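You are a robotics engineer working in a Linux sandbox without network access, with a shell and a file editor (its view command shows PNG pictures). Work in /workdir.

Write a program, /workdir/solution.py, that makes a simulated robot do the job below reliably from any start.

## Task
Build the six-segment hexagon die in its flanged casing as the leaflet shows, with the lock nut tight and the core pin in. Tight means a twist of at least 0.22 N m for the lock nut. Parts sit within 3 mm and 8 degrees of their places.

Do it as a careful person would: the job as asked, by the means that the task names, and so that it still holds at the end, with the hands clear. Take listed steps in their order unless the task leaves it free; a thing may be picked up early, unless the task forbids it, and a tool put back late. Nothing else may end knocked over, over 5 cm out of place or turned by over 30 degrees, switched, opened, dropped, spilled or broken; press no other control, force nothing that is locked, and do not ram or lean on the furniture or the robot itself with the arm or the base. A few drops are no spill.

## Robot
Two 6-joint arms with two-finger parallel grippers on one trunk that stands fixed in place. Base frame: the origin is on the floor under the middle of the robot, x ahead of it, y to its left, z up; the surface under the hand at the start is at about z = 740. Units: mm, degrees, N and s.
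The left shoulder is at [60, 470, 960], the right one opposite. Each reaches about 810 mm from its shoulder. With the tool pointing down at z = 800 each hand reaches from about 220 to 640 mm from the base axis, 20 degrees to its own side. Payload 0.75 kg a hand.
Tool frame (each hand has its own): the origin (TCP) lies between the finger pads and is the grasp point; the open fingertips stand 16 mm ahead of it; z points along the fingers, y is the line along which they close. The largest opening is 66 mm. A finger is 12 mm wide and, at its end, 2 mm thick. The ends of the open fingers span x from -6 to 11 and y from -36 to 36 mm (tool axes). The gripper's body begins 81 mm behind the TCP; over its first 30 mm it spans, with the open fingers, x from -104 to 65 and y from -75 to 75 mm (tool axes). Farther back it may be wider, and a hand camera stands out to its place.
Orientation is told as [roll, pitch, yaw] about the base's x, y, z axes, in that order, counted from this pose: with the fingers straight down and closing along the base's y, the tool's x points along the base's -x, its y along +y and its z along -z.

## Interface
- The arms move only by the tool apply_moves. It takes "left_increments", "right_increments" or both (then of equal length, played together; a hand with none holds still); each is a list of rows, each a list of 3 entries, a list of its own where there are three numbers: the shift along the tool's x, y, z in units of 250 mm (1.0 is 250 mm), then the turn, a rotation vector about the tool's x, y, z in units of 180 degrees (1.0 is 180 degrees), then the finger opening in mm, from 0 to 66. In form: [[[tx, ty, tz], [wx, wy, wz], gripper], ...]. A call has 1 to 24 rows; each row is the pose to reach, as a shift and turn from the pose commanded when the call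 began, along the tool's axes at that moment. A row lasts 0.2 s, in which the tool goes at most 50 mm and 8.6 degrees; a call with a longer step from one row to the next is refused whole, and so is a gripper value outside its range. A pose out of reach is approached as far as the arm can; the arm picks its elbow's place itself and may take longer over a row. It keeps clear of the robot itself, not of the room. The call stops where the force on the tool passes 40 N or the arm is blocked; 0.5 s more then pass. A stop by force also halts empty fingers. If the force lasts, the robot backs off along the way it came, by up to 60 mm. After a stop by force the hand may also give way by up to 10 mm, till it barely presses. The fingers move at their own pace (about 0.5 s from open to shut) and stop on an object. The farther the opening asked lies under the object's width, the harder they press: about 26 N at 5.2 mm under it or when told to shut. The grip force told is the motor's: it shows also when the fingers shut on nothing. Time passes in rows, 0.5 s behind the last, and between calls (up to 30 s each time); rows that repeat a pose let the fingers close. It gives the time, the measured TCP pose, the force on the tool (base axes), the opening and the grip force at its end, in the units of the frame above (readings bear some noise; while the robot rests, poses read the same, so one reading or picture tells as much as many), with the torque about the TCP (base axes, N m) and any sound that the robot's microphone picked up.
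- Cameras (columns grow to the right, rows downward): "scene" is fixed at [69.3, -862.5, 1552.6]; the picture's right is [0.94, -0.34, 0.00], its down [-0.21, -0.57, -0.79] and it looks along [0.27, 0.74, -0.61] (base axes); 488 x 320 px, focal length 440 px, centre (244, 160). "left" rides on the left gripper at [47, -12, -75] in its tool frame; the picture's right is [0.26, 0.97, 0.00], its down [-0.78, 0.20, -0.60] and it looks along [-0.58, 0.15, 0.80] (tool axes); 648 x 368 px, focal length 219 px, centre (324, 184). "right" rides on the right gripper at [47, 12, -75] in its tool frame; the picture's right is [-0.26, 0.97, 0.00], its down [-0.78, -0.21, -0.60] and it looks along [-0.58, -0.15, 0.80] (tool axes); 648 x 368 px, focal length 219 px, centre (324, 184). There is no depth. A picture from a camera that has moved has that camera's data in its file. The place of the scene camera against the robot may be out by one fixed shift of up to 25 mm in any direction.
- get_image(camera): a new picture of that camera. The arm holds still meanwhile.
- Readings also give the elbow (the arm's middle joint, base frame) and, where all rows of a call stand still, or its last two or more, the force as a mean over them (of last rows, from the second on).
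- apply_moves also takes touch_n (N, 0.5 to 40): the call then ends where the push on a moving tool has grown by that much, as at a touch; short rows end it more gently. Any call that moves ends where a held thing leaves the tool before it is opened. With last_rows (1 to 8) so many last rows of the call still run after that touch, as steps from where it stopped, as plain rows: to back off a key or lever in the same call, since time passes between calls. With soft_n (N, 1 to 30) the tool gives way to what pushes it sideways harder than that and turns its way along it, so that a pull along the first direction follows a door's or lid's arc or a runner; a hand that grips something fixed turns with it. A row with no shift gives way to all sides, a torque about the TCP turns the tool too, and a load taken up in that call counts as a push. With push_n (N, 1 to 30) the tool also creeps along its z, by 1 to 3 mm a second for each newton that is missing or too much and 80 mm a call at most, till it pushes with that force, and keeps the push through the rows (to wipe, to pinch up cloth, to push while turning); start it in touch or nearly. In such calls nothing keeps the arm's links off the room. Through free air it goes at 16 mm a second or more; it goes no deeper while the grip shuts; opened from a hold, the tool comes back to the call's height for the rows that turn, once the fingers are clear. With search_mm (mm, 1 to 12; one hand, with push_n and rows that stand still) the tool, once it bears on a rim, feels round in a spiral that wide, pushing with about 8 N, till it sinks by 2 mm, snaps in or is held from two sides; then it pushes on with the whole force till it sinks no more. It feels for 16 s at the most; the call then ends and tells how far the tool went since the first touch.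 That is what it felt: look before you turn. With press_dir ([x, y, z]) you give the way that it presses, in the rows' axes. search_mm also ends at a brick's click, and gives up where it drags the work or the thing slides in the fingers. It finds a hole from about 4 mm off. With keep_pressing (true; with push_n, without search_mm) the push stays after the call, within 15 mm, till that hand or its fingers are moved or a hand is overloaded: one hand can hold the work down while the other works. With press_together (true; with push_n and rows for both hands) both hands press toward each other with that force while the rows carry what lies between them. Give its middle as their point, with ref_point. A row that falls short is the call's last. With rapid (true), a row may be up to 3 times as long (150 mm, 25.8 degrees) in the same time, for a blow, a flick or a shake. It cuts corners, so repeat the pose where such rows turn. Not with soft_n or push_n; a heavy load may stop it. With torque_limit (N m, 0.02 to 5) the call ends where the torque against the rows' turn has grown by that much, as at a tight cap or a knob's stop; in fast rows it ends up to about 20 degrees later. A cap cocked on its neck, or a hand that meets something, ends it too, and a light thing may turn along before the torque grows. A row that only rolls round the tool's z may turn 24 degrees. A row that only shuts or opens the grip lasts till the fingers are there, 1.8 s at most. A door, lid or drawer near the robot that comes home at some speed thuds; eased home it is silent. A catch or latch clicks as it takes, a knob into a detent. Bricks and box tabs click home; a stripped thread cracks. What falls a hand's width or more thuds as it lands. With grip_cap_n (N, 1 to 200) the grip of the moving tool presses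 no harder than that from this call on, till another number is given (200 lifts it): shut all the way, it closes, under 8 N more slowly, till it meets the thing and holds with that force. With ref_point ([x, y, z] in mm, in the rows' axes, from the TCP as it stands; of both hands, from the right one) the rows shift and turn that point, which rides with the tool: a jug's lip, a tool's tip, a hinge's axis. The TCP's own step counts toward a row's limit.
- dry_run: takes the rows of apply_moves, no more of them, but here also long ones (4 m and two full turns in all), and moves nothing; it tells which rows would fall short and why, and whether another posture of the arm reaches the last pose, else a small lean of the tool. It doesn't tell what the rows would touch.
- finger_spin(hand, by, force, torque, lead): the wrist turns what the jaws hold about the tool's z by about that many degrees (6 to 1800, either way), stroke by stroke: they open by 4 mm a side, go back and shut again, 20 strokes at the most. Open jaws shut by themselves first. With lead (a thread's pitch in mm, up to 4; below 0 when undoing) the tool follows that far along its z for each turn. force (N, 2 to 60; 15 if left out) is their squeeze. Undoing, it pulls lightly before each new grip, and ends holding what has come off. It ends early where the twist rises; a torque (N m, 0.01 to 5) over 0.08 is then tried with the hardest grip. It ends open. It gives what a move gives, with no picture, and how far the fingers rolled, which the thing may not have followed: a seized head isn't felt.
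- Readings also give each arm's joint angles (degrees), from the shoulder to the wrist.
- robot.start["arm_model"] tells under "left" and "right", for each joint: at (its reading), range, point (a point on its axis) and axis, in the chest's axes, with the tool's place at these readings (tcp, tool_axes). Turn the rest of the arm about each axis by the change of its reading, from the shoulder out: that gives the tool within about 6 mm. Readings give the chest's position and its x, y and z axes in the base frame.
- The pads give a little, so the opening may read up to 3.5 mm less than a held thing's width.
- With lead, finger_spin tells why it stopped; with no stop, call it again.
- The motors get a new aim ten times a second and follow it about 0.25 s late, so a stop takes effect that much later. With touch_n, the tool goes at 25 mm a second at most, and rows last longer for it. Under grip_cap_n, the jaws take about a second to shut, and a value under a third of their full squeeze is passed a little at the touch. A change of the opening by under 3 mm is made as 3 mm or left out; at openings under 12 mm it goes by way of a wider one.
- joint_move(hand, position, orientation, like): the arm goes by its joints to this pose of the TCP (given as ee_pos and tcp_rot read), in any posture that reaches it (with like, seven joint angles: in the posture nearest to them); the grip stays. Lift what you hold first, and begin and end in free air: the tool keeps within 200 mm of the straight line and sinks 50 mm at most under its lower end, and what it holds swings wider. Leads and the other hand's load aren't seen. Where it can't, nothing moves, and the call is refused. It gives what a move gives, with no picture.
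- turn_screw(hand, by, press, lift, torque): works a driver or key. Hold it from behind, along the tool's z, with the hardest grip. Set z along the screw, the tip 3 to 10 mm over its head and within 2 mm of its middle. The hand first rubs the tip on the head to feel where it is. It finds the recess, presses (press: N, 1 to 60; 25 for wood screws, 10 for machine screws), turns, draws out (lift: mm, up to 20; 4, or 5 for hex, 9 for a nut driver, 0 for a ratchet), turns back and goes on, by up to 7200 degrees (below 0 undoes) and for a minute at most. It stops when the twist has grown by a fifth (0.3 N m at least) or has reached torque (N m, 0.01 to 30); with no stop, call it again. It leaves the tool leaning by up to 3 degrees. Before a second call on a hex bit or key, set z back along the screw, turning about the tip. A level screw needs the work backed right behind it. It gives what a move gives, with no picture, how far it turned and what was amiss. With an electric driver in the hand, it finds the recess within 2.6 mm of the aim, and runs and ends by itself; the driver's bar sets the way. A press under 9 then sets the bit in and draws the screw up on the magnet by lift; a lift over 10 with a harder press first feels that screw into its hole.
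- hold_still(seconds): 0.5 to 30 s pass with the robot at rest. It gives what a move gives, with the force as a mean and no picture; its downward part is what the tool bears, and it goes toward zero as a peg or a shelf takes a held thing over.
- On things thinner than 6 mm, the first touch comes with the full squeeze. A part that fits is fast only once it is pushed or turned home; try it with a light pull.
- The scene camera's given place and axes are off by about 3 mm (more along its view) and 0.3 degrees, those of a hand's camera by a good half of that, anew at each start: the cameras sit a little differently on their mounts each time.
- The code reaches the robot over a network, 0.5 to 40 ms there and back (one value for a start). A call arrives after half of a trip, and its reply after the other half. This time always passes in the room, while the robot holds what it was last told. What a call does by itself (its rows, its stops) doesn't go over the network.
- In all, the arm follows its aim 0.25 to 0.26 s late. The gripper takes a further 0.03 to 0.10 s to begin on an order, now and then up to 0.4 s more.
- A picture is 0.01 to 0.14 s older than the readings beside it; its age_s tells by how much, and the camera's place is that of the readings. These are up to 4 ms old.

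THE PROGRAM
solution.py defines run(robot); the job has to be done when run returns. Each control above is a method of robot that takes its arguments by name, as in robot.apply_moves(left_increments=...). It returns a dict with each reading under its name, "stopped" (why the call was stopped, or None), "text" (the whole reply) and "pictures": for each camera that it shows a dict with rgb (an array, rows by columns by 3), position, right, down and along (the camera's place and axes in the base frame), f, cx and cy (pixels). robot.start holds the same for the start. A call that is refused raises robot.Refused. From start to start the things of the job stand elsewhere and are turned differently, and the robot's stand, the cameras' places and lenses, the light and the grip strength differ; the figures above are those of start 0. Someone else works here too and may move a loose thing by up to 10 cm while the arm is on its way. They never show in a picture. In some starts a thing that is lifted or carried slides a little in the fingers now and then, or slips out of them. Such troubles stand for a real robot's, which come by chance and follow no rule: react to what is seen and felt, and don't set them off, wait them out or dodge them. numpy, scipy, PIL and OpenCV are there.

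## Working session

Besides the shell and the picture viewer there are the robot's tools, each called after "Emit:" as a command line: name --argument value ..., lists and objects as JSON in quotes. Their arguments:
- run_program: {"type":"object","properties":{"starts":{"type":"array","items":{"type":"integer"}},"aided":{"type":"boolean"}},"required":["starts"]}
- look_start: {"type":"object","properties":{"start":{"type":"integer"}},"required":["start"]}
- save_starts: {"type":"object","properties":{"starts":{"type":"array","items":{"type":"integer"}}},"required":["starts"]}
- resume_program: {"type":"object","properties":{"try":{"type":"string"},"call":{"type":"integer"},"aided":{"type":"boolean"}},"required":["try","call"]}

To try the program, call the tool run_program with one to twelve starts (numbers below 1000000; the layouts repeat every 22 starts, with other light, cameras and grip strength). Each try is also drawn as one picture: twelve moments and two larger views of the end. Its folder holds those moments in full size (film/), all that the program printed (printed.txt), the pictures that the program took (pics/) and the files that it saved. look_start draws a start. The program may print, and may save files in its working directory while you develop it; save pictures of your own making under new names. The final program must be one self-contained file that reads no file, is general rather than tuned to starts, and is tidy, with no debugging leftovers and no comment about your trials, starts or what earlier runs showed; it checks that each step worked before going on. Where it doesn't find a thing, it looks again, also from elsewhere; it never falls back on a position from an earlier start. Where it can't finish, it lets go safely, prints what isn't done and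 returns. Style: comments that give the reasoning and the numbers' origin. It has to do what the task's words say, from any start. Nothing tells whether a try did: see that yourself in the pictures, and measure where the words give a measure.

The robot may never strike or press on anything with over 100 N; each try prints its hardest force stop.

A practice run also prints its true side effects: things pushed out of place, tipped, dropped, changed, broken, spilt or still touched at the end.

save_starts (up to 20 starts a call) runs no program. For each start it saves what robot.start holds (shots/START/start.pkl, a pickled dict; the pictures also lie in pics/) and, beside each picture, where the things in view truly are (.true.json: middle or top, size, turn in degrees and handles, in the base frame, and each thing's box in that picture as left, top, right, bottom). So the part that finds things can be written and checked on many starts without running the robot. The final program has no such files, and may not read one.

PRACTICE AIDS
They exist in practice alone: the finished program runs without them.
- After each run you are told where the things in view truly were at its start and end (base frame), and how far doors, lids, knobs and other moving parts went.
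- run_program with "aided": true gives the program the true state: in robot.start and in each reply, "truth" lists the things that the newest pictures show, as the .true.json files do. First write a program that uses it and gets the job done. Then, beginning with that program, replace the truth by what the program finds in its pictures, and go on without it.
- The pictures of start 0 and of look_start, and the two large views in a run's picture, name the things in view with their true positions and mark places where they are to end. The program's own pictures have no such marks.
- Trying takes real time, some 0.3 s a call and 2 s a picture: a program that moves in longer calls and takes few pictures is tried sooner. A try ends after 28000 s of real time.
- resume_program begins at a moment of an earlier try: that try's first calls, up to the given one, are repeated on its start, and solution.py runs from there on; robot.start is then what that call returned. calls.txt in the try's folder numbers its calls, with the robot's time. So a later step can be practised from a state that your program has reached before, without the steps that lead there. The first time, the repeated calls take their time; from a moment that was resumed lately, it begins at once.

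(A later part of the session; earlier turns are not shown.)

```bash
cd /workdir && cat src/40_view.py src/50_scene.py
```

```text
# ---------------------------------------------------------------------------- pictures

class View:
    """A hand camera's picture, and the arm's readings at that time."""

    def __init__(self, arm, picture):
        self.arm, self.q, self.opening = arm, arm.q.copy(), arm.opening
        self.wobble = np.zeros(6)       # the hand's pose beyond what the arm's errors explain
        self.f, self.centre = picture["f"], np.array([picture["cx"], picture["cy"]]) - .5
        self.take(picture["rgb"])
        self.update()
        self.cover()

    def take(self, rgb):
        self.rgb, self.size = rgb, np.array(rgb.shape[1::-1])
        # The root evens out the grain, and lets edges on dark parts count.
        self.tone = cv2.GaussianBlur(16 * np.sqrt(rgb.astype(np.float32) + 6), (0, 0), .6)

    def cover(self):
        """Marks the pixels that the fingers take up, and the picture's rim."""
        self.covered, self.marks = np.zeros(self.rgb.shape[:2], np.uint8), None
        for side in (1, -1):
            for hull in (FINGER, FINGER_ROOT):
                pixels = self.pixels(apply(inverse(self.arm.mount), on_finger(hull, side, self.opening)))
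                cv2.fillConvexPoly(self.covered, cv2.convexHull(np.rint(pixels).astype(np.int32)), 1)
        self.covered = cv2.dilate(self.covered, np.ones((5, 5), np.uint8))
        self.covered[[0, 1, 2, -3, -2, -1]] = self.covered[:, [0, 1, 2, -3, -2, -1]] = 1

    def update(self):
        self.tool = self.arm.true_pose(self.q, wobble=self.wobble)
        self.T = self.tool @ self.arm.mount

    def pixels(self, points):
        """Projects points given in the camera's frame."""
        return points[..., :2] / np.maximum(points[..., 2:], 1) * self.f + self.centre

    def at(self, pixels):
        """Index of these pixels in the picture; those outside fall on its rim, which is covered."""
        i = np.rint(np.clip(pixels, 0, self.size - 1)).astype(int)
        return i[..., 1], i[..., 0]

    def spot(self, points):
        return self.at(self.pixels(apply(inverse(self.T), points)))

    def sees(self, points, within=480):
        return (self.covered[self.spot(points)] == 0) & (norm(points - self.T[:3, 3], axis=-1) < within)

    def project_edges(self, points, tangents):
        """Pixels, normals and lengths in the picture of edge points given in the camera's frame."""
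        pixels = self.pixels(points)
        along = self.pixels(points + tangents / 2) - self.pixels(points - tangents / 2)
        length = norm(along, axis=-1) + 1e-9
        return pixels, along[..., ::-1] * [1, -1] / length[..., None], length

    def crossings(self, pixels, normals, reach):
        """Along each normal, the offsets of the picture's edges and their weights (0 to 1)."""
        offsets = np.arange(-reach - 1, reach + 1.01, .5)
        profile = 0
        for shift, share in ((-1.3, .3), (0, .4), (1.3, .3)):
            line = (pixels + shift * normals[:, ::-1] * [-1, 1])[:, None] + normals[:, None] * offsets[:, None]
            profile = profile + share * cv2.remap(self.tone, line.astype(np.float32), None, cv2.INTER_CUBIC,
                                                  borderMode=cv2.BORDER_REPLICATE)
        slope = norm(profile[:, 2:] - profile[:, :-2], axis=2)
        a, b, c = slope[:, :-2], slope[:, 1:-1], slope[:, 2:]
        peak = (b > a) & (b >= c)
        return (offsets[2:-2] + .25 * peak * (a - c) / np.minimum(a - 2 * b + c, -1e-6),
                peak * b * b / (b * b + 12 ** 2))       # grain alone gives slopes of about 4

    def edge_marks(self):
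        """For eight directions, how much more of an edge runs that way at each pixel than the other ways."""
        if self.marks is None:
            soft = cv2.GaussianBlur(self.tone, (0, 0), .7)
            dx, dy = cv2.Sobel(soft, -1, 1, 0) / 8, cv2.Sobel(soft, -1, 0, 1) / 8
            xx, xy, yy = (dx * dx).sum(2), (dx * dy).sum(2), (dy * dy).sum(2)
            turns = np.arange(8, dtype=np.float32)[:, None, None] * np.pi / 4
            across = np.maximum((xx - yy) * np.cos(turns) + 2 * xy * np.sin(turns), 0)
            marks = across / (xx + yy + 8 ** 2)
            self.marks = ((marks - .5 * marks.mean(0)) * (self.covered == 0)).astype(np.float16)
            self.near_edges = cv2.blur(marks.max(0) * (self.covered == 0), (17, 17)) > .1
        return self.marks

    def busy(self):
        """The pixels that have edges within a part's width."""
        self.edge_marks()
        return self.near_edges

    def hues(self):
        """Green over red and green over blue, as logarithms, and the logarithm of the brightness."""
        logs = np.log(cv2.GaussianBlur(self.rgb.astype(np.float32), (0, 0), 1) + 8)
        return logs[..., 1] - logs[..., 0], logs[..., 1] - logs[..., 2], logs.mean(2)

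    def mat(self):
        """The pixels of the green mat: large smooth patches of the picture's usual green."""
        red, blue, light = self.hues()
        slope = np.hypot(cv2.Sobel(light, -1, 1, 0), cv2.Sobel(light, -1, 0, 1)) / 8
        green = (red > .08) & (blue > 0) & (slope < .01) & (light > 4) & (self.covered == 0)
        if green.sum() < 1000:
            return np.zeros_like(green)
        usual = np.median(red[green]), np.median(blue[green])
        like = (np.hypot(red - usual[0], blue - usual[1]) < .6 * np.hypot(usual[0], usual[1] / 2)) & (slope < .035)
        like &= self.covered == 0
        _, labels, stats, _ = cv2.connectedComponentsWithStats(like.astype(np.uint8), connectivity=4)
        return (stats[:, cv2.CC_STAT_AREA] > 1000)[labels] & like

    def islands(self):
        """Rays (in the camera's frame) to whatever stands free on the mat, and its solid angles."""
        things = cv2.erode((~self.mat() | (self.covered > 0)).astype(np.uint8), np.ones((3, 3), np.uint8))
        count, labels, stats, middles = cv2.connectedComponentsWithStats(things)
        keep = np.setdiff1d(np.flatnonzero(stats[:, cv2.CC_STAT_AREA] > 30), np.r_[0, labels[self.covered > 0]])
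        rays = np.c_[(middles[keep] - self.centre) / self.f, np.ones(len(keep))]
        length = norm(rays, axis=1)
        return rays / length[:, None], stats[keep, cv2.CC_STAT_AREA] / self.f ** 2 / length ** 3


def ground(T, rays, height=TABLE):
    """Where a camera's rays meet a level plane."""
    rays = rays @ T[:3, :3].T
    return T[:3, 3] + rays * ((height - T[2, 3]) / np.minimum(rays[..., 2:], -.05))


def fit_mount(arm, views):
    """Finds how the camera sits on the hand, from the outline of the open fingers.

    In the median of the views the fingers stay sharp and the room behind them is wiped out.
    """
    view = copy.copy(views[0])
    view.take(np.median([v.rgb for v in views], axis=0))
    points, tangents = [], []
    for side in (1, -1):
        corners = on_finger(FINGER, side, view.opening)
        for a, b, shares in ((3, 6, (.04, .5)), (0, 4, (.04, .5)), (0, 1, (.2, .8))):
            tangents += [(corners[b] - corners[a]) / norm(corners[b] - corners[a])] * 14
            points += [corners[a] + (corners[b] - corners[a]) * f for f in np.linspace(*shares, 14)]

    def outline(x):
        T = inverse(arm.mount @ step_pose(x * [1.3, 1.3, 1.3, .1, .1, .1]))
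        return view.project_edges(apply(T, points), tangents @ T[:3, :3].T)[:2]

    x = np.zeros(6)
    for reach in (12, 7, 4, 2):
        pixels, normals = outline(x)
        offsets, strengths = view.crossings(pixels, normals, reach)
        goal = pixels + normals * offsets[np.arange(len(pixels)), strengths.argmax(1), None]
        x = least_squares(lambda x: np.r_[np.arcsinh(((outline(x)[0] - goal) * normals).sum(1) / .3) / 2, x], x).x
    arm.mount = arm.mount @ step_pose(x * [1.3, 1.3, 1.3, .1, .1, .1])
    for view in views:
        view.update()
        view.cover()


# ---------------------------------------------------------------------------- where things are

WOBBLE = np.array([.6, .6, .6, .15, .15, .15])      # of a hand's pose, from picture to picture
MISFIT = np.array([.15, .15, .15, .3, .3, .3])      # of a part's pose, however sharp the picture
ON_TABLE = np.array([4, 4, .1, .02, .02, 8])


def adjoint(T):
    """Turns a small step in the frame T into one in the frame that T is given in."""
    R, p = T[:3, :3], T[:3, 3]
    return np.block([[R, np.cross(p, R.T).T * RAD], [np.zeros((3, 3)), R]])


class Thing:
    """A part, with its pose relative to what carries it: the table (None), an arm or another part."""

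    def __init__(self, kind, local, parent=None, shape=None):
        self.kind, self.local, self.parent = kind, local, parent
        self.shape = shape or SHAPES[kind]
        self.index = None               # of its pose among the scene's unknowns

    def pose(self, view=None):
        if self.parent is None:
            return self.local
        if isinstance(self.parent, Thing):
            return self.parent.pose(view) @ self.local
        return (view.tool if view and view.arm is self.parent else self.parent.true_pose()) @ self.local

    def middle(self, view=None):
        return apply(self.pose(view), self.shape.middle)


class Scene:
    """One running estimate of the arms' errors and the parts' poses, with their joint covariance.

    A picture tells where a part's edges lie against the camera. The same parts seen from many
    postures thus tell the arms' errors too, which reach 35 mm at the fingertips.
    """

    def __init__(self, arms):
        self.arms, self.things = arms, []
        self.cov = np.diag(np.tile(ARM_SPREAD, len(arms)) ** 2)
        self.index = dict(zip(arms, np.arange(len(self.cov)).reshape(len(arms), -1)))

    def add(self, thing):
        self.things.append(thing)
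        thing.index = len(self.cov) + np.arange(6)
        self.cov = np.pad(self.cov, (0, 6))
        self.put(thing, thing.local)
        return thing

    def put(self, thing, local, parent=None, spread=ON_TABLE, frame=None):
        """Starts a thing's estimate afresh."""
        thing.local, thing.parent = local, parent
        self.cov[thing.index] = self.cov[:, thing.index] = 0
        self.loosen(thing, spread, frame)

    def loosen(self, thing, spread, frame=None):
        """Allows that the thing may have shifted by this much. The spread is along the axes of `frame`,
        a pose in the parent's frame; without one, along the parent's axes at the thing's own place."""
        A = adjoint(inverse(thing.local) @ (pose(thing.local[:3, 3]) if frame is None else frame)) * spread
        self.cov[np.ix_(thing.index, thing.index)] += A @ A.T

    def of_kind(self, kind):
        return [thing for thing in self.things if thing.kind == kind]

    def edges(self, view, thing, others=()):
        """The thing's edge points that the view should show, in the thing's frame and in the picture."""
        T = inverse(view.T) @ thing.pose(view)
        points, tangents = thing.shape.edges(inverse(T)[:3, 3])
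        seen = apply(T, points)
        pixels, normals, length = view.project_edges(seen, tangents @ T[:3, :3].T)
        i = np.flatnonzero((seen[:, 2] > 20) & (view.covered[view.at(pixels)] == 0))
        middle = apply(T, thing.shape.middle)
        for other in others:
            back = inverse(other.pose(view)) @ view.T
            aside = norm(np.cross(apply(inverse(back), other.shape.middle), middle)) / norm(middle)
            if other is not thing and len(i) and aside < other.shape.radius + thing.shape.radius:
                i = i[~other.shape.hides(apply(back, seen[i]), back[:3, 3])]
        return T, points[i], pixels[i], normals[i], length[i]

    def support(self, views, thing):
        """The share of the thing's edges that the pictures bear out, beyond what they would by chance."""
        found, total = 0, 10
        for view in views:
            if 20 < apply(inverse(view.T), thing.middle(view))[2] < 450:
                _, points, pixels, normals, length = self.edges(view, thing, self.things)
                if len(points):
                    offsets, strengths = view.crossings(pixels, normals, 2)
                    found += length @ (strengths * (np.abs(offsets) < 1.1)).max(1)
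                    total += length.sum()
        return found / total

    def adjust(self, views, things, widths=(2.5, 1.8, 1.3, 1, .7, .7)):
        """Fits the things' edges to the pictures. Each edge point is drawn to the picture's edges
        near it, within a width (in pixels) that narrows round by round."""
        n, errors = len(self.cov), len(ARM_SPREAD)
        prior = np.diag(np.r_[np.zeros(n), np.tile(WOBBLE ** -2, len(views))])
        prior[:n, :n] = np.linalg.inv(self.cov)
        total = np.zeros(len(prior))
        by_errors = [np.array([pose_step(inverse(v.tool) @ v.arm.true_pose(v.q, v.arm.errors + d, v.wobble))
                               for d in np.eye(errors) * .1]).T / .1 for v in views]
        for width in widths:
            fits = []
            for k, view in enumerate(views):
                for thing in things:
                    if isinstance(thing.parent, Arm) and thing.parent is not view.arm:
                        continue
                    if not 20 < apply(inverse(view.T), thing.middle(view))[2] < 450:
                        continue
                    T, points, pixels, normals, length = self.edges(view, thing, self.things)
                    if len(points) < 8:
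                        continue
                    M = np.zeros((6, len(prior)))       # how the unknowns move the thing against the camera
                    M[:, thing.index] = np.eye(6)
                    if isinstance(thing.parent, Thing):
                        M[:, thing.parent.index] = adjoint(inverse(thing.local))
                    if thing.parent is not view.arm:
                        by_tool = -adjoint(inverse(thing.pose(view)) @ view.tool)
                        M[:, self.index[view.arm]] = by_tool @ by_errors[k]
                        M[:, n + 6 * k:n + 6 * k + 6] = by_tool
                    outward = (normals * (pixels - view.centre)).sum(1) / view.f
                    push = np.c_[normals, -outward] * view.f / apply(T, points)[:, 2:] @ T[:3, :3]
                    J = np.c_[push, np.cross(points, push) * RAD]
                    # Points count as independent, and good to 0.6 px, from 3 px apart.
                    fits.append((M, J, np.minimum(length / 3, 1) / .6 ** 2,
                                 *view.crossings(pixels, normals, np.ceil(2.5 * width + 1))))
            step = np.zeros(len(prior))
            for _ in range(4):
                H, g = prior.copy(), -prior @ total
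                for M, J, share, offsets, strengths in fits:
                    pull = strengths * np.exp(-.5 * ((offsets - (J @ (M @ step))[:, None]) / width) ** 2)
                    weight = share * pull.sum(1) / (pull.sum(1) + .25)
                    goal = (pull * offsets).sum(1) / (pull.sum(1) + 1e-9)
                    h = (J.T * weight) @ J
                    soften = M.T @ np.linalg.inv(np.eye(6) + h * MISFIT ** 2)
                    H += soften @ h @ M
                    g += soften @ ((J.T * weight) @ goal)
                step = np.linalg.solve(H, g)
            total += step
            for arm in self.arms:
                arm.errors = arm.errors + step[self.index[arm]]
            for thing in self.things:
                thing.local = thing.local @ step_pose(step[thing.index])
            for k, view in enumerate(views):
                view.wobble += step[n + 6 * k:n + 6 * k + 6]
                view.update()
        for view in views:
            if np.array_equal(view.q, view.arm.q):
                view.arm.wobble = view.wobble.copy()
        self.cov = np.linalg.inv(H)[:n, :n]
        self.cov = (self.cov + self.cov.T) / 2

    def rough_out(self, views):
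        """A first estimate of the arms' errors: those at which the pictures agree on where the
        islands on the mat lie. Their middles are about 14 mm above it."""
        islands = [view.islands() for view in views]
        spread = np.tile(ARM_SPREAD[:9], (len(self.arms), 1))

        def places(x):
            errors = dict(zip(self.arms, np.pad(x.reshape(spread.shape) * spread, ((0, 0), (0, len(ARM_SPREAD) - 9)))))
            return [ground(v.arm.true_pose(v.q, errors[v.arm]) @ v.arm.mount, rays, TABLE + 14)
                    for v, (rays, _) in zip(views, islands)]

        x = np.zeros(spread.size)
        for apart, within in ((75, 14), (25, 9), (0, 9), (0, 6)):
            spots, pairs = places(x), []
            distances = [norm(p - v.T[:3, 3], axis=1) for p, v in zip(spots, views)]
            sizes = [np.log(d * np.sqrt(area)) for d, (_, area) in zip(distances, islands)]
            for a in range(len(views)):
                for b in range(a):
                    gaps = spots[a][:, None] - spots[b]
                    i, j = np.nonzero((np.abs(sizes[a][:, None] - sizes[b]) < .35) & (norm(gaps, axis=2) < apart + within)
                                      & (distances[a][:, None] < 450) & (distances[b] < 450))
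                    if apart and len(i):        # keep the largest group of pairs with one gap in common
                        alike = norm(gaps[i, j][:, None] - gaps[i, j], axis=2) < within
                        best = alike[alike.sum(1).argmax()]
                        best &= best.sum() > (2 if apart > 30 else 1)
                        i, j = i[best], j[best]
                    pairs.append((a, i, b, j))

            def misses(x):
                spots = places(x)
                return np.concatenate([(spots[a][i] - spots[b][j])[:, :2].ravel() / 4 for a, i, b, j in pairs])

            # The misses are weighed robustly, the prior is not.
            x = least_squares(lambda x: np.r_[np.arcsinh(misses(x)), x], x, diff_step=None, max_nfev=15).x
        for arm, errors in zip(self.arms, x.reshape(spread.shape) * spread):
            arm.errors[:9] = errors
        for view in views:
            view.update()
```

```bash
cd /workdir && cat src/55_search.py src/60_grips.py src/70_bench.py
```

```text
# ---------------------------------------------------------------------------- finding parts

BENCH = np.array([[200.0, -440.0], [720.0, 520.0]])     # where a part within the arms' reach can be
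WANTED = {"casing": 1, "ejector": 1, "segment": 6, "ring": 1, "nut": 1, "pin": 1}
BRASS = ("ejector", "pin")
LEAFLET_WIDTH = 420.0
PIN_FOOT = 6.0                      # the pin's hole in the block ends so far above the table


# The other ways a part can rest on the table.
LYING = {
    "ejector": [pose([0, 0, 6.5], about(1, 90)) @ pose(-19 * UP)],
    "segment": [pose([0, 0, 6], about(1, 90)) @ pose(-14 * UP),
                pose([0, 0, 6.2], about(1, 90) @ about(2, 120)) @ pose(-14 * UP)],
    "pin": [pose([0, 0, 4.9], about(1, 86.8)) @ pose(-33 * UP)],
}


def standing(x, y, yaw):
    return pose([x, y, TABLE], about(2, yaw))


def match(views, shape, poses, shifts, above=0.0):
    """How well the views show the shape at each pose, moved by each shift; 0.25 and more is good.

    Only edges `above` the table count. Few visible edges lower the score.
    """
    total, count = np.zeros((2, len(poses), len(shifts)), np.float32)
    for view in views:
        middle = apply(poses[0], shape.middle) + shifts.mean(0)
        distance = norm(middle - view.T[:3, 3])
        if distance > 480 or not view.sees(middle + np.r_[shifts[::7] - shifts.mean(0), np.eye(3) * shape.radius,
                                                           -np.eye(3) * shape.radius], 600).any():
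            continue
        to_camera, marks = inverse(view.T), view.edge_marks()
        moves = (shifts @ to_camera[:3, :3].T).astype(np.float32)[:, None]
        share = min(1, (300 / distance) ** 2)
        for k, T in enumerate(poses):
            points, tangents = shape.sketch(apply(inverse(T), view.T[:3, 3] - shifts.mean(0)))
            high = apply(T, points)[:, 2] > TABLE + above - 1
            T = to_camera @ T
            points = apply(T, points[high])
            normals = view.project_edges(points + moves.mean(0), tangents[high] @ T[:3, :3].T)[1]
            way = np.rint(np.arctan2(normals[:, 1], normals[:, 0]) * 8 / np.pi).astype(int) % 8
            rows, columns = view.at(view.pixels(points.astype(np.float32) + moves))
            total[k] += share * marks[way, rows, columns].sum(1, dtype=np.float32)
            count[k] += share * (view.covered[rows, columns] == 0).sum(1)
    return total / (count + 25)


def grid(low, high, step):
    """Shifts over a level rectangle."""
    x, y = np.meshgrid(np.arange(low[0], high[0] + 1e-6, step), np.arange(low[1], high[1] + 1e-6, step), indexing="ij")
    return np.stack([x, y, 0 * x], -1)


def turns(shape, step):
    return np.arange(0, max(shape.period, 1), step)


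def sweep(views, shape, rest, low, high, above=0.0, keep=4):
    """The best matches (score, pose) of a shape, posed as `rest` on the table, within a rectangle."""
    spots = grid(low, high, 2.5)
    yaws = turns(shape, 20 if shape.radius < 20 else 10) if rest[2, 2] > .99 else np.arange(0, 360, 12)
    poses = [standing(0, 0, yaw) @ rest for yaw in yaws]
    # Only where the views show some edges is it worth trying the shape.
    middles = spots + apply(poses[0], shape.middle)[2] * UP
    busy, seen = np.zeros((2,) + spots.shape[:2])
    for view in views:
        near = view.sees(middles)
        busy += near * view.busy()[view.spot(middles)]
        seen += near
    worth = maximum_filter(busy > .5 * seen, 13 if 25 < shape.radius < 45 else 3)
    scores = np.zeros((len(poses),) + worth.shape, np.float32)
    for i in range(0, worth.shape[0], 20):
        for j in range(0, worth.shape[1], 20):
            a, b = np.nonzero(worth[i:i + 20, j:j + 20])
            if len(a):
                scores[:, a + i, b + j] = match(views, shape, poses, spots[a + i, b + j], above)
    best = scores.max(0)
    peaks = np.argwhere((best == maximum_filter(best, 9)) & (best > .08))
    peaks = sorted(peaks.tolist(), key=lambda p: -best[p[0], p[1]])[:keep]
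    return [refine(views, shape, pose(spots[i, j]) @ poses[scores[:, i, j].argmax()], 2.5, 12, above) for i, j in peaks]


def refine(views, shape, T, reach, turn, above=0.0):
    """The best match (score, pose) within `reach` and `turn` of T."""
    shifts = grid([-reach] * 2, [reach] * 2, .8 if reach < 5 else 1.25).reshape(-1, 3)
    yaws = np.arange(-turn, turn + 1, 4) if shape.period or T[2, 2] < .99 else [0]
    poses = [pose(T[:3, 3], about(2, yaw) @ T[:3, :3]) for yaw in yaws]
    scores = match(views, shape, poses, shifts, above)
    k, i = np.unravel_index(scores.argmax(), scores.shape)
    return scores[k, i], pose(shifts[i]) @ poses[k]


def find_mat(views):
    """The green mat's outline, and the pose of the leaflet's lower edge (x points behind it):
    a line with green before it and none behind."""
    spots = grid((180, -440), (800, 560), 4) + TABLE * UP
    green, seen = np.zeros((2,) + spots.shape[:2])
    for view in views:
        near = view.sees(spots, 600)
        green += near * view.mat()[view.spot(spots)]
        seen += near
    green = (green / np.maximum(seen, 1)).astype(np.float32)
    _, labels, stats, _ = cv2.connectedComponentsWithStats((green > .5).astype(np.uint8))
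    if len(stats) < 2:
        raise Trouble("the mat is not in sight")
    mat = ConvexHull(spots[labels == 1 + stats[1:, cv2.CC_STAT_AREA].argmax()][:, :2]).equations
    along = np.arange(-LEAFLET_WIDTH / 2, LEAFLET_WIDTH / 2, 6)
    middles, best = grid((590, -200), (750, 330), 4).reshape(-1, 3), (-np.inf, None)
    for yaw in range(-20, 21):
        score = 0
        for ahead, weight in ((-6, 1), (6, -1), (20, -1)):
            line = middles[:, None] + np.c_[0 * along + ahead, along, 0 * along] @ about(2, yaw).T
            cells = ((line - spots[0, 0])[..., 1::-1] / 4).astype(np.float32)
            score = score + weight * cv2.remap(green, cells, None, cv2.INTER_LINEAR).mean(1)
        best = max(best, (score.max(), standing(*middles[score.argmax(), :2], yaw)), key=lambda b: b[0])
    return mat, best[1]


def on_mat(mat, points):
    """How far inside the mat's outline these points lie."""
    return -(points[..., :2] @ mat[:, :2].T + mat[:, 2]).max(-1)


def leaflet_gap(leaflet, points):
    """How far these points stay clear of the leaflet, which leans back by 35 degrees."""
    x, y, z = apply(inverse(leaflet), points).T
    return np.maximum(z * np.sin(35 * RAD) - x * np.cos(35 * RAD), np.abs(y) - LEAFLET_WIDTH / 2 - 10)


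def brassiness(views, shape, T):
    """The share of a shape's upper body that shows yellow or brown."""
    top = shape.hull[shape.hull[:, 2] == shape.height].mean(0)
    points = apply(T, top - np.linspace(1, 11, 6)[:, None] * UP + np.array([[2, 0, 0], [0, 2, 0], [-2, 0, 0], [0, -2, 0]])[:, None])
    votes = [np.zeros(1)]
    for view in views:
        colours = np.log(view.rgb[view.spot(points)][view.sees(points, 400)] + 8.0)
        votes.append((colours[:, 0] - colours[:, 2] > .4) & (colours[:, 0] > colours[:, 1]))
    return np.concatenate(votes).mean()


# ---------------------------------------------------------------------------- grips

PAD = np.array([3.5, 0, 12])        # the point of the tool frame that the fingertips close on
TIP_AHEAD = 16.1
BODY = np.array([[x, y, z] for x in (-104, 65) for y in (-75, 75) for z in (-81, -150)], float)
# For each part: the directions that the fingers may close along, the height of their hold, its
# width, and the most that the tool may lean when the part is built in. Ejector, segment and ring
# are held so high that the fingers stay above the parts that are in the casing already.
HOLDS = {
    "casing": (range(0, 180, 15), 29, 50, 0),
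    "ejector": (range(0, 180, 60), 33, 13, 0),
    "segment": ([0], 26.5, 12, 0),
    "ring": (range(0, 180, 15), 9.5, 49, 0),
    "nut": (range(0, 180, 15), 17, 58, 0),
    "pin": (range(0, 180, 15), 59.5, 12, 50),
}
WEIGHTS = {"casing": 9, "ejector": .4, "segment": .7, "ring": .7, "nut": 2.5, "pin": .3}     # N, from their volumes


class Grip:
    """A way to hold a part: the tool's pose in the part's frame, and the width between the pads."""

    def __init__(self, point, closing, lean, width, fit_to_build, pad=PAD):
        R = tool_axes(closing + 90, lean)
        self.tool, self.width, self.lean, self.fit_to_build = pose(point - R @ pad, R), width, lean, fit_to_build
        self.opening = min(width + 16, 66)


def grips(kind):
    """All grips on a part. A leaning tool reaches farther, and can stand a lying part up."""
    directions, height, width, most = HOLDS[kind]
    found = []
    for lean in sorted(range(-60, 61, 5), key=abs):
        point = (height - 4 * abs(np.sin(lean * RAD))) * UP
        for flip in (0, 180):
            for closing in directions:
                # The nut must be on the axis that the wrist rolls about.
                found.append(Grip(point, closing + flip, lean, width, abs(lean) <= most, PAD * [kind != "nut", 1, 1]))
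            if kind == "casing":        # by the flats of its flange
                found.append(Grip(12 * UP, 90 + flip, lean, 58, False))
            if kind == "segment":       # by one flank and the edge across from it
                for side in (1, -1):
                    found.append(Grip(point + [1.4, 2.65 * side, -3], 60 * side + flip, lean, 18.4, False))
    return found


def gripper(opening):
    """The gripper's convex pieces, as corners in the tool frame."""
    return [BODY] + [on_finger(hull, side, opening) for hull in (FINGER, FINGER_ROOT) for side in (1, -1)]


# ---------------------------------------------------------------------------- looking round

# Where the left hand takes the first pictures (x, y, z, yaw, lean); the right one mirrors it.
# The postures differ a lot, since that is what shows the arm's errors.
SURVEY = [(290, 230, 950, 0, -5), (390, 220, 950, 0, 0), (490, 170, 940, 0, 12), (520, 300, 910, 10, 20),
          (540, 110, 900, -20, 35), (440, 260, 930, 80, 0), (420, 150, 930, -80, 0), (380, 50, 920, -70, 8),
          (330, 60, 900, -20, 5)]
SURE, SEEN = .66, .45               # shares of a part's edges that must show: from afar, and from close by


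class Bench:
    """The work place as the robot knows it: looking, searching and getting about."""

    def __init__(self, robot):
        self.robot = robot
        self.arms = [Arm(robot, "left"), Arm(robot, "right")]
        self.scene = Scene(self.arms)
        self.mat = self.leaflet = None
        self.busy = set(self.arms)      # the arms that are not parked
        self.mirages = []               # what looked like a part from afar and was none

    def look(self, arm):
        return View(arm, self.robot.get_image(camera=arm.name)["pictures"][arm.name])

    # -- getting about

    def tops(self, a, b, within):
        """Height of the tallest thing near the line from a to b."""
        top, line = TABLE, (b - a)[:2]
        for thing in self.scene.things:
            if not isinstance(thing.parent, Arm):
                p = (thing.middle() - a)[:2]
                if norm(p - line * np.clip(p @ line / (line @ line + 1e-9), 0, 1)) < within + thing.shape.radius:
                    top = max(top, apply(thing.pose(), thing.shape.hull)[:, 2].max())
        return top

    def over(self, arm, T, top):
        """T, raised till the hand and what it holds clear this height, and drawn in to be in reach."""
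        points = np.concatenate(gripper(arm.grip)[1:] + [apply(t.local, t.shape.hull) for t in [arm.held] if t])
        lift = max(top + 16 - apply(T, points)[:, 2].min(), max(top, TABLE + 72) + 10 - apply(T, BODY)[:, 2].min(), 0)
        inward = (arm.shoulder - T[:3, 3]) * [1, 1, 0]
        for back in range(0, 90, 6):
            high = pose(lift * UP + back * inward / norm(inward)) @ T
            if arm.joints_for(high, 8) is not None:
                return high
        raise Trouble("out of the %s arm's reach" % arm.name)

    def travel(self, arm, T):
        """Up, across and down to T, with the other arm out of the way. A load is carried low."""
        for other in self.busy - {arm}:
            self.park(other)
        self.busy.add(arm)
        self.hop(arm, T)

    def hop(self, arm, T):
        now = arm.true_pose()
        top = self.tops(now[:3, 3], T[:3, 3], 75)
        for stop in (self.over(arm, now, top), self.over(arm, T, top), T):
            if norm(arm.miss(stop)) > (1 if stop is T else 6):
                arm.move(stop, 120 if arm.held else 200)

    def park(self, arm):
        """The hand waits high up at its own side."""
        if arm.true_pose()[2, 3] < TABLE + 120:
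            arm.move(self.over(arm, arm.true_pose(), TABLE + 90))
        arm.move(pose([260, arm.side * 430, 1000], tool_axes(0)))
        self.busy.discard(arm)

    def clearance(self, T, opening, but):
        """The gap between the gripper at T and the table, the leaflet and all things `but` one."""
        pieces = gripper(opening)
        corners = apply(T, np.concatenate(pieces))
        # The fingertips' height is known well, so they may come nearer to the table.
        gap = min(corners[:, 2].min() - TABLE + 2.5, apply(T, BODY)[:, 2].min() - TABLE - 4,
                  leaflet_gap(self.leaflet, corners).min() - 5)
        if gap > 0:
            points = [apply(inverse(T) @ t.pose(), t.shape.points[::4]) for t in self.scene.things if t is not but]
            points = np.concatenate(points + [np.full((1, 3), 1e3)])
            for piece in pieces:
                faces = ConvexHull(piece).equations
                gap = min(gap, (points @ faces[:, :3].T + faces[:, 3]).max(1).min())
        return gap

    # -- looking

    def survey(self, shift=0):
        views = []
        for arm in self.arms:
            for other in self.busy - {arm}:
                self.park(other)
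            self.busy.add(arm)
            for x, y, z, yaw, lean in SURVEY:
                T = pose([x - shift, arm.side * (y + shift), z], tool_axes(arm.side * (yaw + shift), lean))
                if arm.grip < 66:
                    arm.fingers(66)
                self.hop(arm, T)
                views.append(self.look(arm))
        return views

    def get_bearings(self):
        """Takes the first pictures; finds the cameras' mounts, the arms' errors and the parts."""
        for arm in self.arms:
            arm.resync()
            self.park(arm)
        views = self.survey()
        for arm in self.arms:
            fit_mount(arm, [view for view in views if view.arm is arm])
        self.scene.rough_out(views)
        self.mat, self.leaflet = find_mat(views)
        # The plainest finds settle the arms' errors. The rest are then easier to see.
        for score, kind, T in self.candidates(views, *BENCH, lying=False):
            if score > .3 and on_mat(self.mat, T[:3, 3]) > 5 and self.is_news(kind, T):
                self.scene.add(Thing(kind, T))
        self.scene.adjust(views, self.scene.things)
        self.scene.things = [thing for thing in self.scene.things if self.scene.support(views, thing) > SURE]
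        self.mat, self.leaflet = find_mat(views)
        self.take_stock(views)

    def missing(self):
        return [kind for kind, count in WANTED.items() if len(self.scene.of_kind(kind)) < count]

    def is_news(self, kind, T):
        """Whether such a part is missing, and there is room for it at T."""
        shape = SHAPES[kind]
        middle = apply(T, shape.middle)
        taken = any(norm((thing.middle() - middle)[:2]) < .45 * (thing.shape.radius + shape.radius)
                    for thing in self.scene.things
                    if not isinstance(thing.parent, Arm) and (kind, thing.kind) != ("pin", "block"))
        known = any(kind == other and norm(middle - place) < 8 for other, place in self.mirages)
        return kind in self.missing() and not taken and not known and leaflet_gap(self.leaflet, T[None, :3, 3])[0] > 5

    def candidates(self, views, low, high, lying=True):
        """Matches (score, kind, pose) for the missing parts within a rectangle, the best first."""
        found = []
        for kind in self.missing():
            shape, lift = SHAPES[kind], PIN_FOOT * (kind == "pin")
            for rest in [pose(lift * UP)] + LYING.get(kind, []) * lying:
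                hidden = SHAPES["block"].height if lift and rest[2, 2] > .99 else 0
                for score, T in sweep(views, shape, rest, low, high, hidden, WANTED[kind] + 5):
                    # Brass in the shade may look dark, but steel never looks yellow.
                    brass = brassiness(views, shape, T) > .4
                    found.append((score - .08 * (brass != (kind in BRASS)) * (1 + brass), kind, T))
        return sorted(found, key=lambda find: -find[0])

    def take_stock(self, views, low=BENCH[0], high=BENCH[1]):
        """Finds the missing parts: near the given place first, then anywhere, from ever new viewpoints."""
        for shift in (0, 25, -15, None):
            for score, kind, T in self.candidates(views, low, high)[:14]:
                if score > .17 and self.is_news(kind, T):
                    self.inspect(views, self.scene.add(Thing(kind, T)))
            for pin in self.scene.of_kind("pin"):
                if pin.parent is None and pin.local[2, 2] > .99 and not self.scene.of_kind("block"):
                    self.find_block(views, pin)
            if not self.missing():
                return
            if shift is not None:
                views, (low, high) = self.survey(shift), BENCH
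        raise Trouble("can't find the " + " and the ".join(self.missing()))

    def find_block(self, views, pin):
        """The block is only in the way. The pin stands 21 mm off its middle."""
        shape, foot = SHAPES["block"], pin.local[:3, 3] * [1, 1, 0] + TABLE * UP
        poses = [pose(foot, about(2, yaw)) @ pose([-21, 0, 0]) for yaw in range(0, 360, 3)]
        scores = match(views, shape, poses, grid((-2, -2), (2, 2), 1).reshape(-1, 3)).max(1)
        self.scene.adjust(views, [self.scene.add(Thing("block", poses[scores.argmax()]))])

    def inspect(self, views, thing):
        """Keeps a find if these pictures leave no doubt, or else a closer look bears it out."""
        self.scene.adjust(views, [thing])
        support = self.scene.support(views, thing)
        if support < SURE:
            close = self.look_at(thing.middle(), 75, (0, 50)) if support > .3 else []
            if not (close and self.confirm(close, thing)):
                self.scene.things.remove(thing)
                self.mirages.append((thing.kind, thing.middle()))

    def look_at(self, point, distance, sides):
        """Pictures of a point from about this far before the fingers, from several sides."""
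        views = []
        arm = min(self.arms, key=lambda arm: norm(point - arm.shoulder) + 40 * (arm not in self.busy))
        for side in sides:
            for lean in range(0, 61, 10):
                outward = heading(point - arm.shoulder)
                R = about(2, outward) @ about(1, -lean) @ about(2, -side * arm.side * np.sign(outward * arm.side + .1)) @ DOWN
                T = pose(point + 20 * UP - distance * R[:, 2], R)
                if arm.joints_for(T, 15) is not None and self.clearance(T, 66, None) > 12:
                    self.travel(arm, T)
                    if arm.grip < 66:
                        arm.fingers(66)
                    views.append(self.look(arm))
                    break
        return views

    def confirm(self, views, thing):
        """Fits a thing on the table, and its neighbours, to close pictures. False if it isn't there."""
        hidden = SHAPES["block"].height if thing.kind == "pin" and thing.local[2, 2] > .99 else 0
        _, T = refine(views, thing.shape, thing.pose(), 9, 16, hidden)
        if norm(apply(T, thing.shape.hull) - apply(thing.pose(), thing.shape.hull), axis=1).max() > 3:
            self.scene.put(thing, T)
        else:
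            self.scene.loosen(thing, [1.5, 1.5, 0, 0, 0, 3])
        near = [t for t in self.scene.things if norm(t.middle() - thing.middle()) < 160]
        self.scene.adjust(views, near)
        return self.scene.support(views, thing) > SEEN

    def seek(self, kind, near):
        """Looks for a part that has been moved or dropped, and returns it."""
        before = self.scene.of_kind(kind)
        self.mirages = []
        views = self.look_at(np.r_[near[:2], TABLE], 190, (0, 55, -55))
        self.scene.adjust(views, self.scene.things)
        self.take_stock(views, np.maximum(near[:2] - 140, BENCH[0]), np.minimum(near[:2] + 140, BENCH[1]))
        return next(thing for thing in self.scene.of_kind(kind) if thing not in before)
```

```bash
cd /workdir && cat src/80_hands.py src/90_job.py
```

```text
# ---------------------------------------------------------------------------- picking and placing

IN_HAND = np.array([1.5, .3, 1.5, .6, 3, .6])       # the pads fix all but two shifts and one turn
SLIDING = np.array([.8, .15, .8, .3, 2, .3])        # what may change between two pictures


class Hands(Bench):
    """Taking parts up, seeing how they sit in the fingers, and setting them down."""

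    def ease(self, arm, T):
        """How comfortably the arm works at T and just above: 0 at best, None if it can't."""
        if max(arm.stretch(T), arm.stretch(raised(T, 35))) > 625:
            return None
        joints = [arm.joints_for(T, 12), arm.joints_for(raised(T, 35), 12)]
        if joints[0] is None or joints[1] is None:
            return None
        return max(arm.stretch(arm.forward(joints[0])) - 565, 0) / 20 + max(abs(joints[0][5]) - 60, 0) / 100

    def options(self, thing, fit_to_build):
        """Yields (cost, arm, grip) for the grips that are in reach and clear, by rising lean."""
        for grip in grips(thing.kind):
            T = thing.pose() @ grip.tool
            if (grip.fit_to_build or not fit_to_build) and T[2, 2] < -.45:
                gap = None
                for arm in self.arms:
                    cost = self.ease(arm, T)
                    if cost is not None:
                        gap = min(self.clearance(P, grip.opening, thing) for P in (T, self.stand_off(T))) if gap is None else gap
                        if gap > 3:
                            yield cost + abs(grip.lean) / 12 + max(12 - gap, 0) / 5 + .3 * (arm not in self.busy), arm, grip

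    def plan(self, thing, places, fit_to_build):
        """The best (arm, grip, place) to bring a thing to one of the places, which are (cost, pose)."""
        best = (np.inf, None)
        for cost, arm, grip in self.options(thing, fit_to_build):
            if abs(grip.lean) / 12 > best[0]:
                break
            for extra, place in places(arm):
                if cost + extra >= best[0]:
                    break
                T = place @ grip.tool
                ease = self.ease(arm, T)
                if ease is not None and cost + extra + ease < best[0] and (
                        fit_to_build or self.clearance(T, grip.opening, thing) > 8):
                    best = (cost + extra + ease, (arm, grip, place))
        return best[1]

    @staticmethod
    def stand_off(T, distance=38):
        """Before and above a grip, where the camera has the part in full view."""
        return raised(T @ pose([0, 0, -distance * .8]), distance * .2)

    def pick(self, arm, thing, grip):
        """Takes a thing up. False if it wasn't there or didn't come along; it is then forgotten."""
        self.travel(arm, self.stand_off(thing.pose() @ grip.tool))
        arm.fingers(grip.opening)
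        for distance in (38, 20):
            arm.settle(self.stand_off(thing.pose() @ grip.tool, distance), 2.5, 2)
            if not self.confirm([self.look(arm)], thing):
                return False
        T = thing.pose() @ grip.tool
        arm.settle(self.stand_off(T, 14), 1.5, 2)
        arm.move(T, 30, free=False)
        if norm(arm.miss(T)[:3]) > 4:   # a finger has landed on something
            arm.move(self.stand_off(T), 60, free=False)
            return False
        arm.settle(T, 1, 2)
        arm.fingers(0)
        if abs(arm.opening + 1.5 - grip.width) > 3:
            arm.fingers(grip.opening)
            arm.move(self.stand_off(T), 60)
            return False
        self.attach(arm, thing, grip)
        arm.move(raised(T, 25), 50)
        return True

    def attach(self, arm, thing, grip):
        """The closing pads centre the part and turn it parallel to them."""
        slip = pose_step(pose(-PAD) @ inverse(arm.true_pose()) @ thing.pose() @ grip.tool @ pose(PAD))
        local = pose(PAD) @ step_pose(slip * [1, 0, 1, 0, 1, 0]) @ pose(-PAD) @ inverse(grip.tool)
        self.scene.put(thing, local, arm, IN_HAND, pose(PAD))
        arm.held, arm.width = thing, arm.opening
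        arm.doubt[:, 0, 0] += (SAG * WEIGHTS[thing.kind] / 25) ** 2

    def check_hold(self, arm):
        if arm.opening < arm.width - 3:
            raise Lost("the %s has slipped out" % arm.held.kind)

    def fit_held(self, view):
        """Finds how the part sits in the fingers now. If it has slid far, it is searched for."""
        arm, thing = view.arm, view.arm.held
        self.check_hold(arm)
        slides = np.array([[x, 0, z] for x in np.arange(-6, 6.1, .75) for z in np.arange(-6, 10, 1.)])
        turned = [pose(PAD, about(1, a)) @ pose(-PAD) @ thing.local for a in range(-20, 21, 2)]
        scores = match([view], thing.shape, [view.tool @ T for T in turned], slides @ view.tool[:3, :3].T, -np.inf)
        scores -= .004 * norm(slides, axis=1) + .002 * np.abs(np.arange(-20, 21, 2))[:, None]
        k, i = np.unravel_index(scores.argmax(), scores.shape)
        local = pose(slides[i]) @ turned[k]
        if norm(apply(local, thing.shape.hull) - apply(thing.local, thing.shape.hull), axis=1).max() > 2.5:
            self.scene.put(thing, local, arm, IN_HAND, pose(PAD))
        else:
            self.scene.loosen(thing, SLIDING, pose(PAD))

    def release(self, arm, parent, spread, play=16):
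        """Opens the fingers by `play`; the part stays where it is."""
        thing = arm.held
        T = thing.pose() if parent is None else inverse(parent.pose()) @ thing.pose()
        self.scene.put(thing, T, parent, spread)
        arm.held = None
        arm.doubt[:, 0, 0] += (SAG * WEIGHTS[thing.kind] / 25) ** 2
        arm.fingers(min(arm.opening + 1.5 + play, 66))

    def set_down(self, arm, place):
        """Stands the held part on the table, and returns it."""
        thing = arm.held

        def tool(height):
            return raised(place, height) @ inverse(thing.local)

        self.travel(arm, tool(15))
        view = self.look(arm)
        self.fit_held(view)
        self.scene.adjust([view], [t for t in self.scene.things if norm(t.middle() - thing.middle()) < 160])
        arm.move(tool(6), 40)
        arm.settle(tool(6), 2, 2)
        for depth in (1.5, 4, 7):       # till the table holds the hand up
            arm.move(tool(-depth), 20, free=False)
            if arm.miss(tool(-depth))[2] < -1.2:
                break
        self.check_hold(arm)
        arm.move(arm.true_pose(), 20, free=False)
        self.release(arm, None, ON_TABLE)
        T = thing.pose()
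        self.scene.put(thing, standing(*T[:2, 3], heading(T[:3, 0])))
        arm.move(self.over(arm, self.stand_off(arm.true_pose()), TABLE), 60)
        return self.confirm([self.look(arm)], thing)

    def free_spots(self, thing, room):
        """Points of the mat that have this much room round them."""
        spots = grid((240, -200), (540, 300), 12).reshape(-1, 3) + TABLE * UP
        gap = on_mat(self.mat, spots) + room - thing.shape.radius + 8
        for other in self.scene.things:
            if other is not thing:
                points = apply(other.pose(), other.shape.hull)[:, :2]
                gap = np.minimum(gap, norm(spots[:, None, :2] - points, axis=2).min(1))
                gap[norm((spots - other.middle())[:, :2], axis=1) < .6 * other.shape.radius] = 0
        return spots[gap > room], gap[gap > room] - room

    def strain(self, arm, points, height=55):
        """The distance from the shoulder to the wrist, with the fingers upright over these points."""
        error = arm.true_pose()[:3, 3] - arm.forward(arm.q)[:3, 3]
        return norm(points * [1, 1, 0] + (TABLE + height + arm.links[2]) * UP - arm.shoulder - .5 * error, axis=-1)


# ---------------------------------------------------------------------------- the job

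# Each part's place in the casing (height of its foot), and the height at which it enters its guide.
SEATS = {"ejector": HOLE_FLOOR, "segment": POCKET_FLOOR, "ring": BOSS_TOP, "nut": 24.0, "pin": 7.0}
SEATED = np.array([.4, .4, 1, 1, 1, 1.5])
COMFORT, LIMIT = 565, 582           # distances from the shoulder to the wrist


class Job(Hands):
    """The leaflet's steps."""

    @property
    def casing(self):
        return self.scene.of_kind("casing")[0]

    def loose(self, kind):
        return [thing for thing in self.scene.of_kind(kind) if thing.parent is None]

    def built(self, kind):
        return [thing for thing in self.scene.of_kind(kind) if isinstance(thing.parent, Thing)]

    def seats(self, kind):
        """The poses in the casing that the next part of this kind may take."""
        if kind != "segment":
            return [pose(SEATS[kind] * UP, about(2, yaw)) for yaw in range(0, 360, SHAPES[kind].period or 20)]
        seats = [pose(SEATS[kind] * UP, about(2, yaw)) @ pose([SEGMENT_SEAT, 0, 0]) for yaw in range(0, 360, 60)]
        taken = [any(norm((t.local - seat)[:2, 3]) < 6 for t in self.built(kind)) for seat in seats]
        # Next to one that is in, so that only the last goes between two others.
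        return [seat for k, seat in enumerate(seats) if not taken[k] and (
            not any(taken) or taken[k - 1] or taken[(k + 1) % 6])]

    def forget(self, thing):
        """A part is not where it was thought to be: look for it."""
        place = thing.middle()
        self.scene.things.remove(thing)
        if thing.kind == "pin":
            self.scene.things = [t for t in self.scene.things if t.kind != "block"]
        return self.seek(thing.kind, place)

    def carry(self, thing, places):
        """Takes a thing to one of these places on the table."""
        plan = self.plan(thing, places, False)
        if plan is None:
            raise Trouble("no way to take hold of the " + thing.kind)
        arm, grip, place = plan
        if not (self.pick(arm, thing, grip) and self.set_down(arm, place)):
            self.forget(thing)

    def place_casing(self):
        """Step 1. The casing has to stand where an upright hand reaches it, at best both hands."""
        for _ in range(4):
            casing = self.casing
            spots, gaps = self.free_spots(casing, 62)
            spots, gaps = np.r_[[casing.local[:3, 3]], spots], np.r_[20, gaps]
            parts = np.array([t.middle() for t in self.scene.things if t.kind in SEATS and t.parent is None])
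            strains = np.array([self.strain(arm, spots, 70) for arm in self.arms])
            direct = (strains < LIMIT)[..., None] & np.array([self.strain(arm, parts) < LIMIT for arm in self.arms])[:, None]
            # A part that no hand brings straight to the casing costs a second grip; so does moving the casing.
            cost = (~direct.any(0)).sum(1) + (np.maximum(strains - COMFORT, 0) * direct.any(2)).max(0) / 15
            cost += np.maximum(15 - gaps, 0) / 15 + 2 * (np.arange(len(spots)) > 0) + 100 * (strains.min(0) > LIMIT)
            if cost.argmin() == 0:
                return
            places = [(cost[i] - cost.min(), standing(*spots[i, :2], yaw))
                      for i in np.argsort(cost)[:25] if i and cost[i] < cost[0] for yaw in range(0, 360, 30)]
            self.carry(casing, lambda arm: places)
        raise Trouble("the casing is out of reach")

    def hand_on(self, thing):
        """Stands a part where a hand that reaches the casing can take it upright."""
        spots, gaps = self.free_spots(thing, thing.shape.radius + 18)
        takers = [arm for arm in self.arms if self.strain(arm, self.casing.middle(), 70) < LIMIT + 8]
        strain = np.min([self.strain(arm, spots) for arm in takers], axis=0)
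        cost = np.maximum(strain - COMFORT + 10, 0) / 12 + np.maximum(20 - gaps, 0) / 15 + 100 * (strain > LIMIT)
        places = {}
        for arm in self.arms:
            own = cost + np.maximum(self.strain(arm, spots) - COMFORT, 0) / 30 + norm(spots - thing.middle(), axis=1) / 500
            places[arm] = [(own[i], standing(*spots[i, :2], yaw))
                           for i in np.argsort(own)[:12] if own[i] < 100 for yaw in range(0, 360, 20)]
        self.carry(thing, places.get)

    def fetch(self, kind):
        """Takes up a part of this kind, held fit to be built in. Returns the arm and the seat."""
        for _ in range(8):
            places = [(0, self.casing.pose() @ seat) for seat in self.seats(kind)]
            things = sorted(self.loose(kind), key=lambda t: norm(t.middle() - self.casing.middle()))
            for thing in things:
                plan = self.plan(thing, lambda arm: places, True)
                if plan:
                    arm, grip, place = plan
                    seat = inverse(self.casing.pose()) @ place
                    if self.pick(arm, thing, grip):
                        return arm, seat
                    self.forget(thing)
                    break
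            else:
                self.hand_on(things[0])
        raise Trouble("could not take up the " + kind)

    def tool_for(self, arm, seat, height, outward=0.0):
        """The tool's pose that holds the part over its seat, with its foot at this height in the casing."""
        T = self.casing.pose() @ seat @ pose([outward, 0, height - seat[2, 3]]) @ inverse(arm.held.local)
        if arm.held.shape.period == 0:      # a round part's own turn is of no account
            axis = self.casing.pose() @ pose(height * UP)
            T = axis @ pose(R=about(2, wrap(arm.yaw - heading(T[:3, 1])))) @ inverse(axis) @ T
        return T

    def sight(self, arm):
        """One picture gives both the part in the fingers and the casing, so the arm's errors drop out."""
        view, casing = self.look(arm), self.casing
        if arm.held:
            self.fit_held(view)
        self.scene.loosen(casing, [.5, .5, 0, 0, 0, .7])
        for thing in self.scene.things:
            if thing.parent is casing:
                self.scene.loosen(thing, SEATED / 2)
        self.scene.adjust([view], [t for t in self.scene.things if norm(t.middle() - casing.middle()) < 130])
        return view

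    def sink(self, arm, T, sway=0.0):
        """Lowers the part to T. Where it lands on a rim, it is rubbed round lightly till it drops in."""
        arm.move(T, 15, free=False)
        for radius in (1.0, 1.8, 2.6):
            self.check_hold(arm)
            short = -arm.miss(T)[2]
            if short < 2:
                return True
            light = raised(T, max(short - 4, 0))
            turns = np.arange(1, 15) * 2 * np.pi / 12
            path = [pose(radius * np.array([np.cos(a), np.sin(a), 0])) @ light @ pose(R=about(2, sway * np.sin(2.5 * a)))
                    for a in turns] + [light, T]
            joints = [arm.joints_for(P) for P in path]
            arm.follow([q for q in joints if q is not None], free=False)
        return -arm.miss(T)[2] < 2

    def insert(self, arm, seat, clear, rim, floor, outward=0.0, sway=0.0):
        """Leads the part in from the height `clear` over the `rim`, till it is home or the fingertips
        are down at `floor`."""
        arm.yaw = heading((self.casing.pose() @ seat @ inverse(arm.held.local))[:3, 1])
        self.travel(arm, self.tool_for(arm, seat, clear + 10, outward))
        for _ in range(4):
            self.sight(arm)
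            arm.move(self.tool_for(arm, seat, clear + 4, outward), 30)
            self.sight(arm)
            tip = apply(inverse(arm.held.local), [PAD[0], 0, TIP_AHEAD])[2]
            end = max(seat[2, 3] + 1, floor - tip)
            if outward:
                arm.settle(self.tool_for(arm, seat, clear + 4, outward), 1.5)
                arm.move(self.tool_for(arm, seat, rim + 3, outward), 30, free=False)
                arm.move(self.tool_for(arm, seat, rim + 3, -.5), 15, free=False)
            else:
                arm.settle(self.tool_for(arm, seat, rim + 3), .7, 4)
            if self.sink(arm, self.tool_for(arm, seat, max(end, rim - 6)), sway) and (
                    end >= rim - 6 or self.sink(arm, self.tool_for(arm, seat, end), sway)):
                return
            arm.move(self.tool_for(arm, seat, rim + 3), 20, free=False)
            arm.move(self.tool_for(arm, seat, clear + 8, outward), 30, free=False)
        raise Trouble("the %s does not go in" % arm.held.kind)

    def let_go(self, arm, seat, play):
        thing = arm.held
        self.release(arm, self.casing, SEATED, play)
        self.scene.put(thing, seat, self.casing, SEATED)
        arm.move(raised(arm.true_pose(), 22), 40, free=False)
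        arm.fingers(45)
        self.sight(arm)

    def build(self, kind):
        arm, seat = self.fetch(kind)
        if kind == "ejector":
            self.insert(arm, seat, BOSS_TOP - 8, POCKET_FLOOR, BOSS_TOP + 2, sway=3)
            self.let_go(arm, seat, 8)
        elif kind == "segment":
            self.insert(arm, seat, 50, BOSS_TOP, 50.8, outward=7, sway=2)
            self.let_go(arm, seat, 5)
        elif kind == "ring":
            self.insert(arm, seat, 50, 50, BOSS_TOP + 2, sway=3)
            self.let_go(arm, seat, 12)
        else:
            raise Trouble("not written")

    def run(self):
        self.get_bearings()
        self.place_casing()
        for kind in ["ejector", "segment", "ring", "nut"]:
            while len(self.built(kind)) < WANTED[kind]:
                self.build(kind)


def run(robot):
    Job(robot).run()
```

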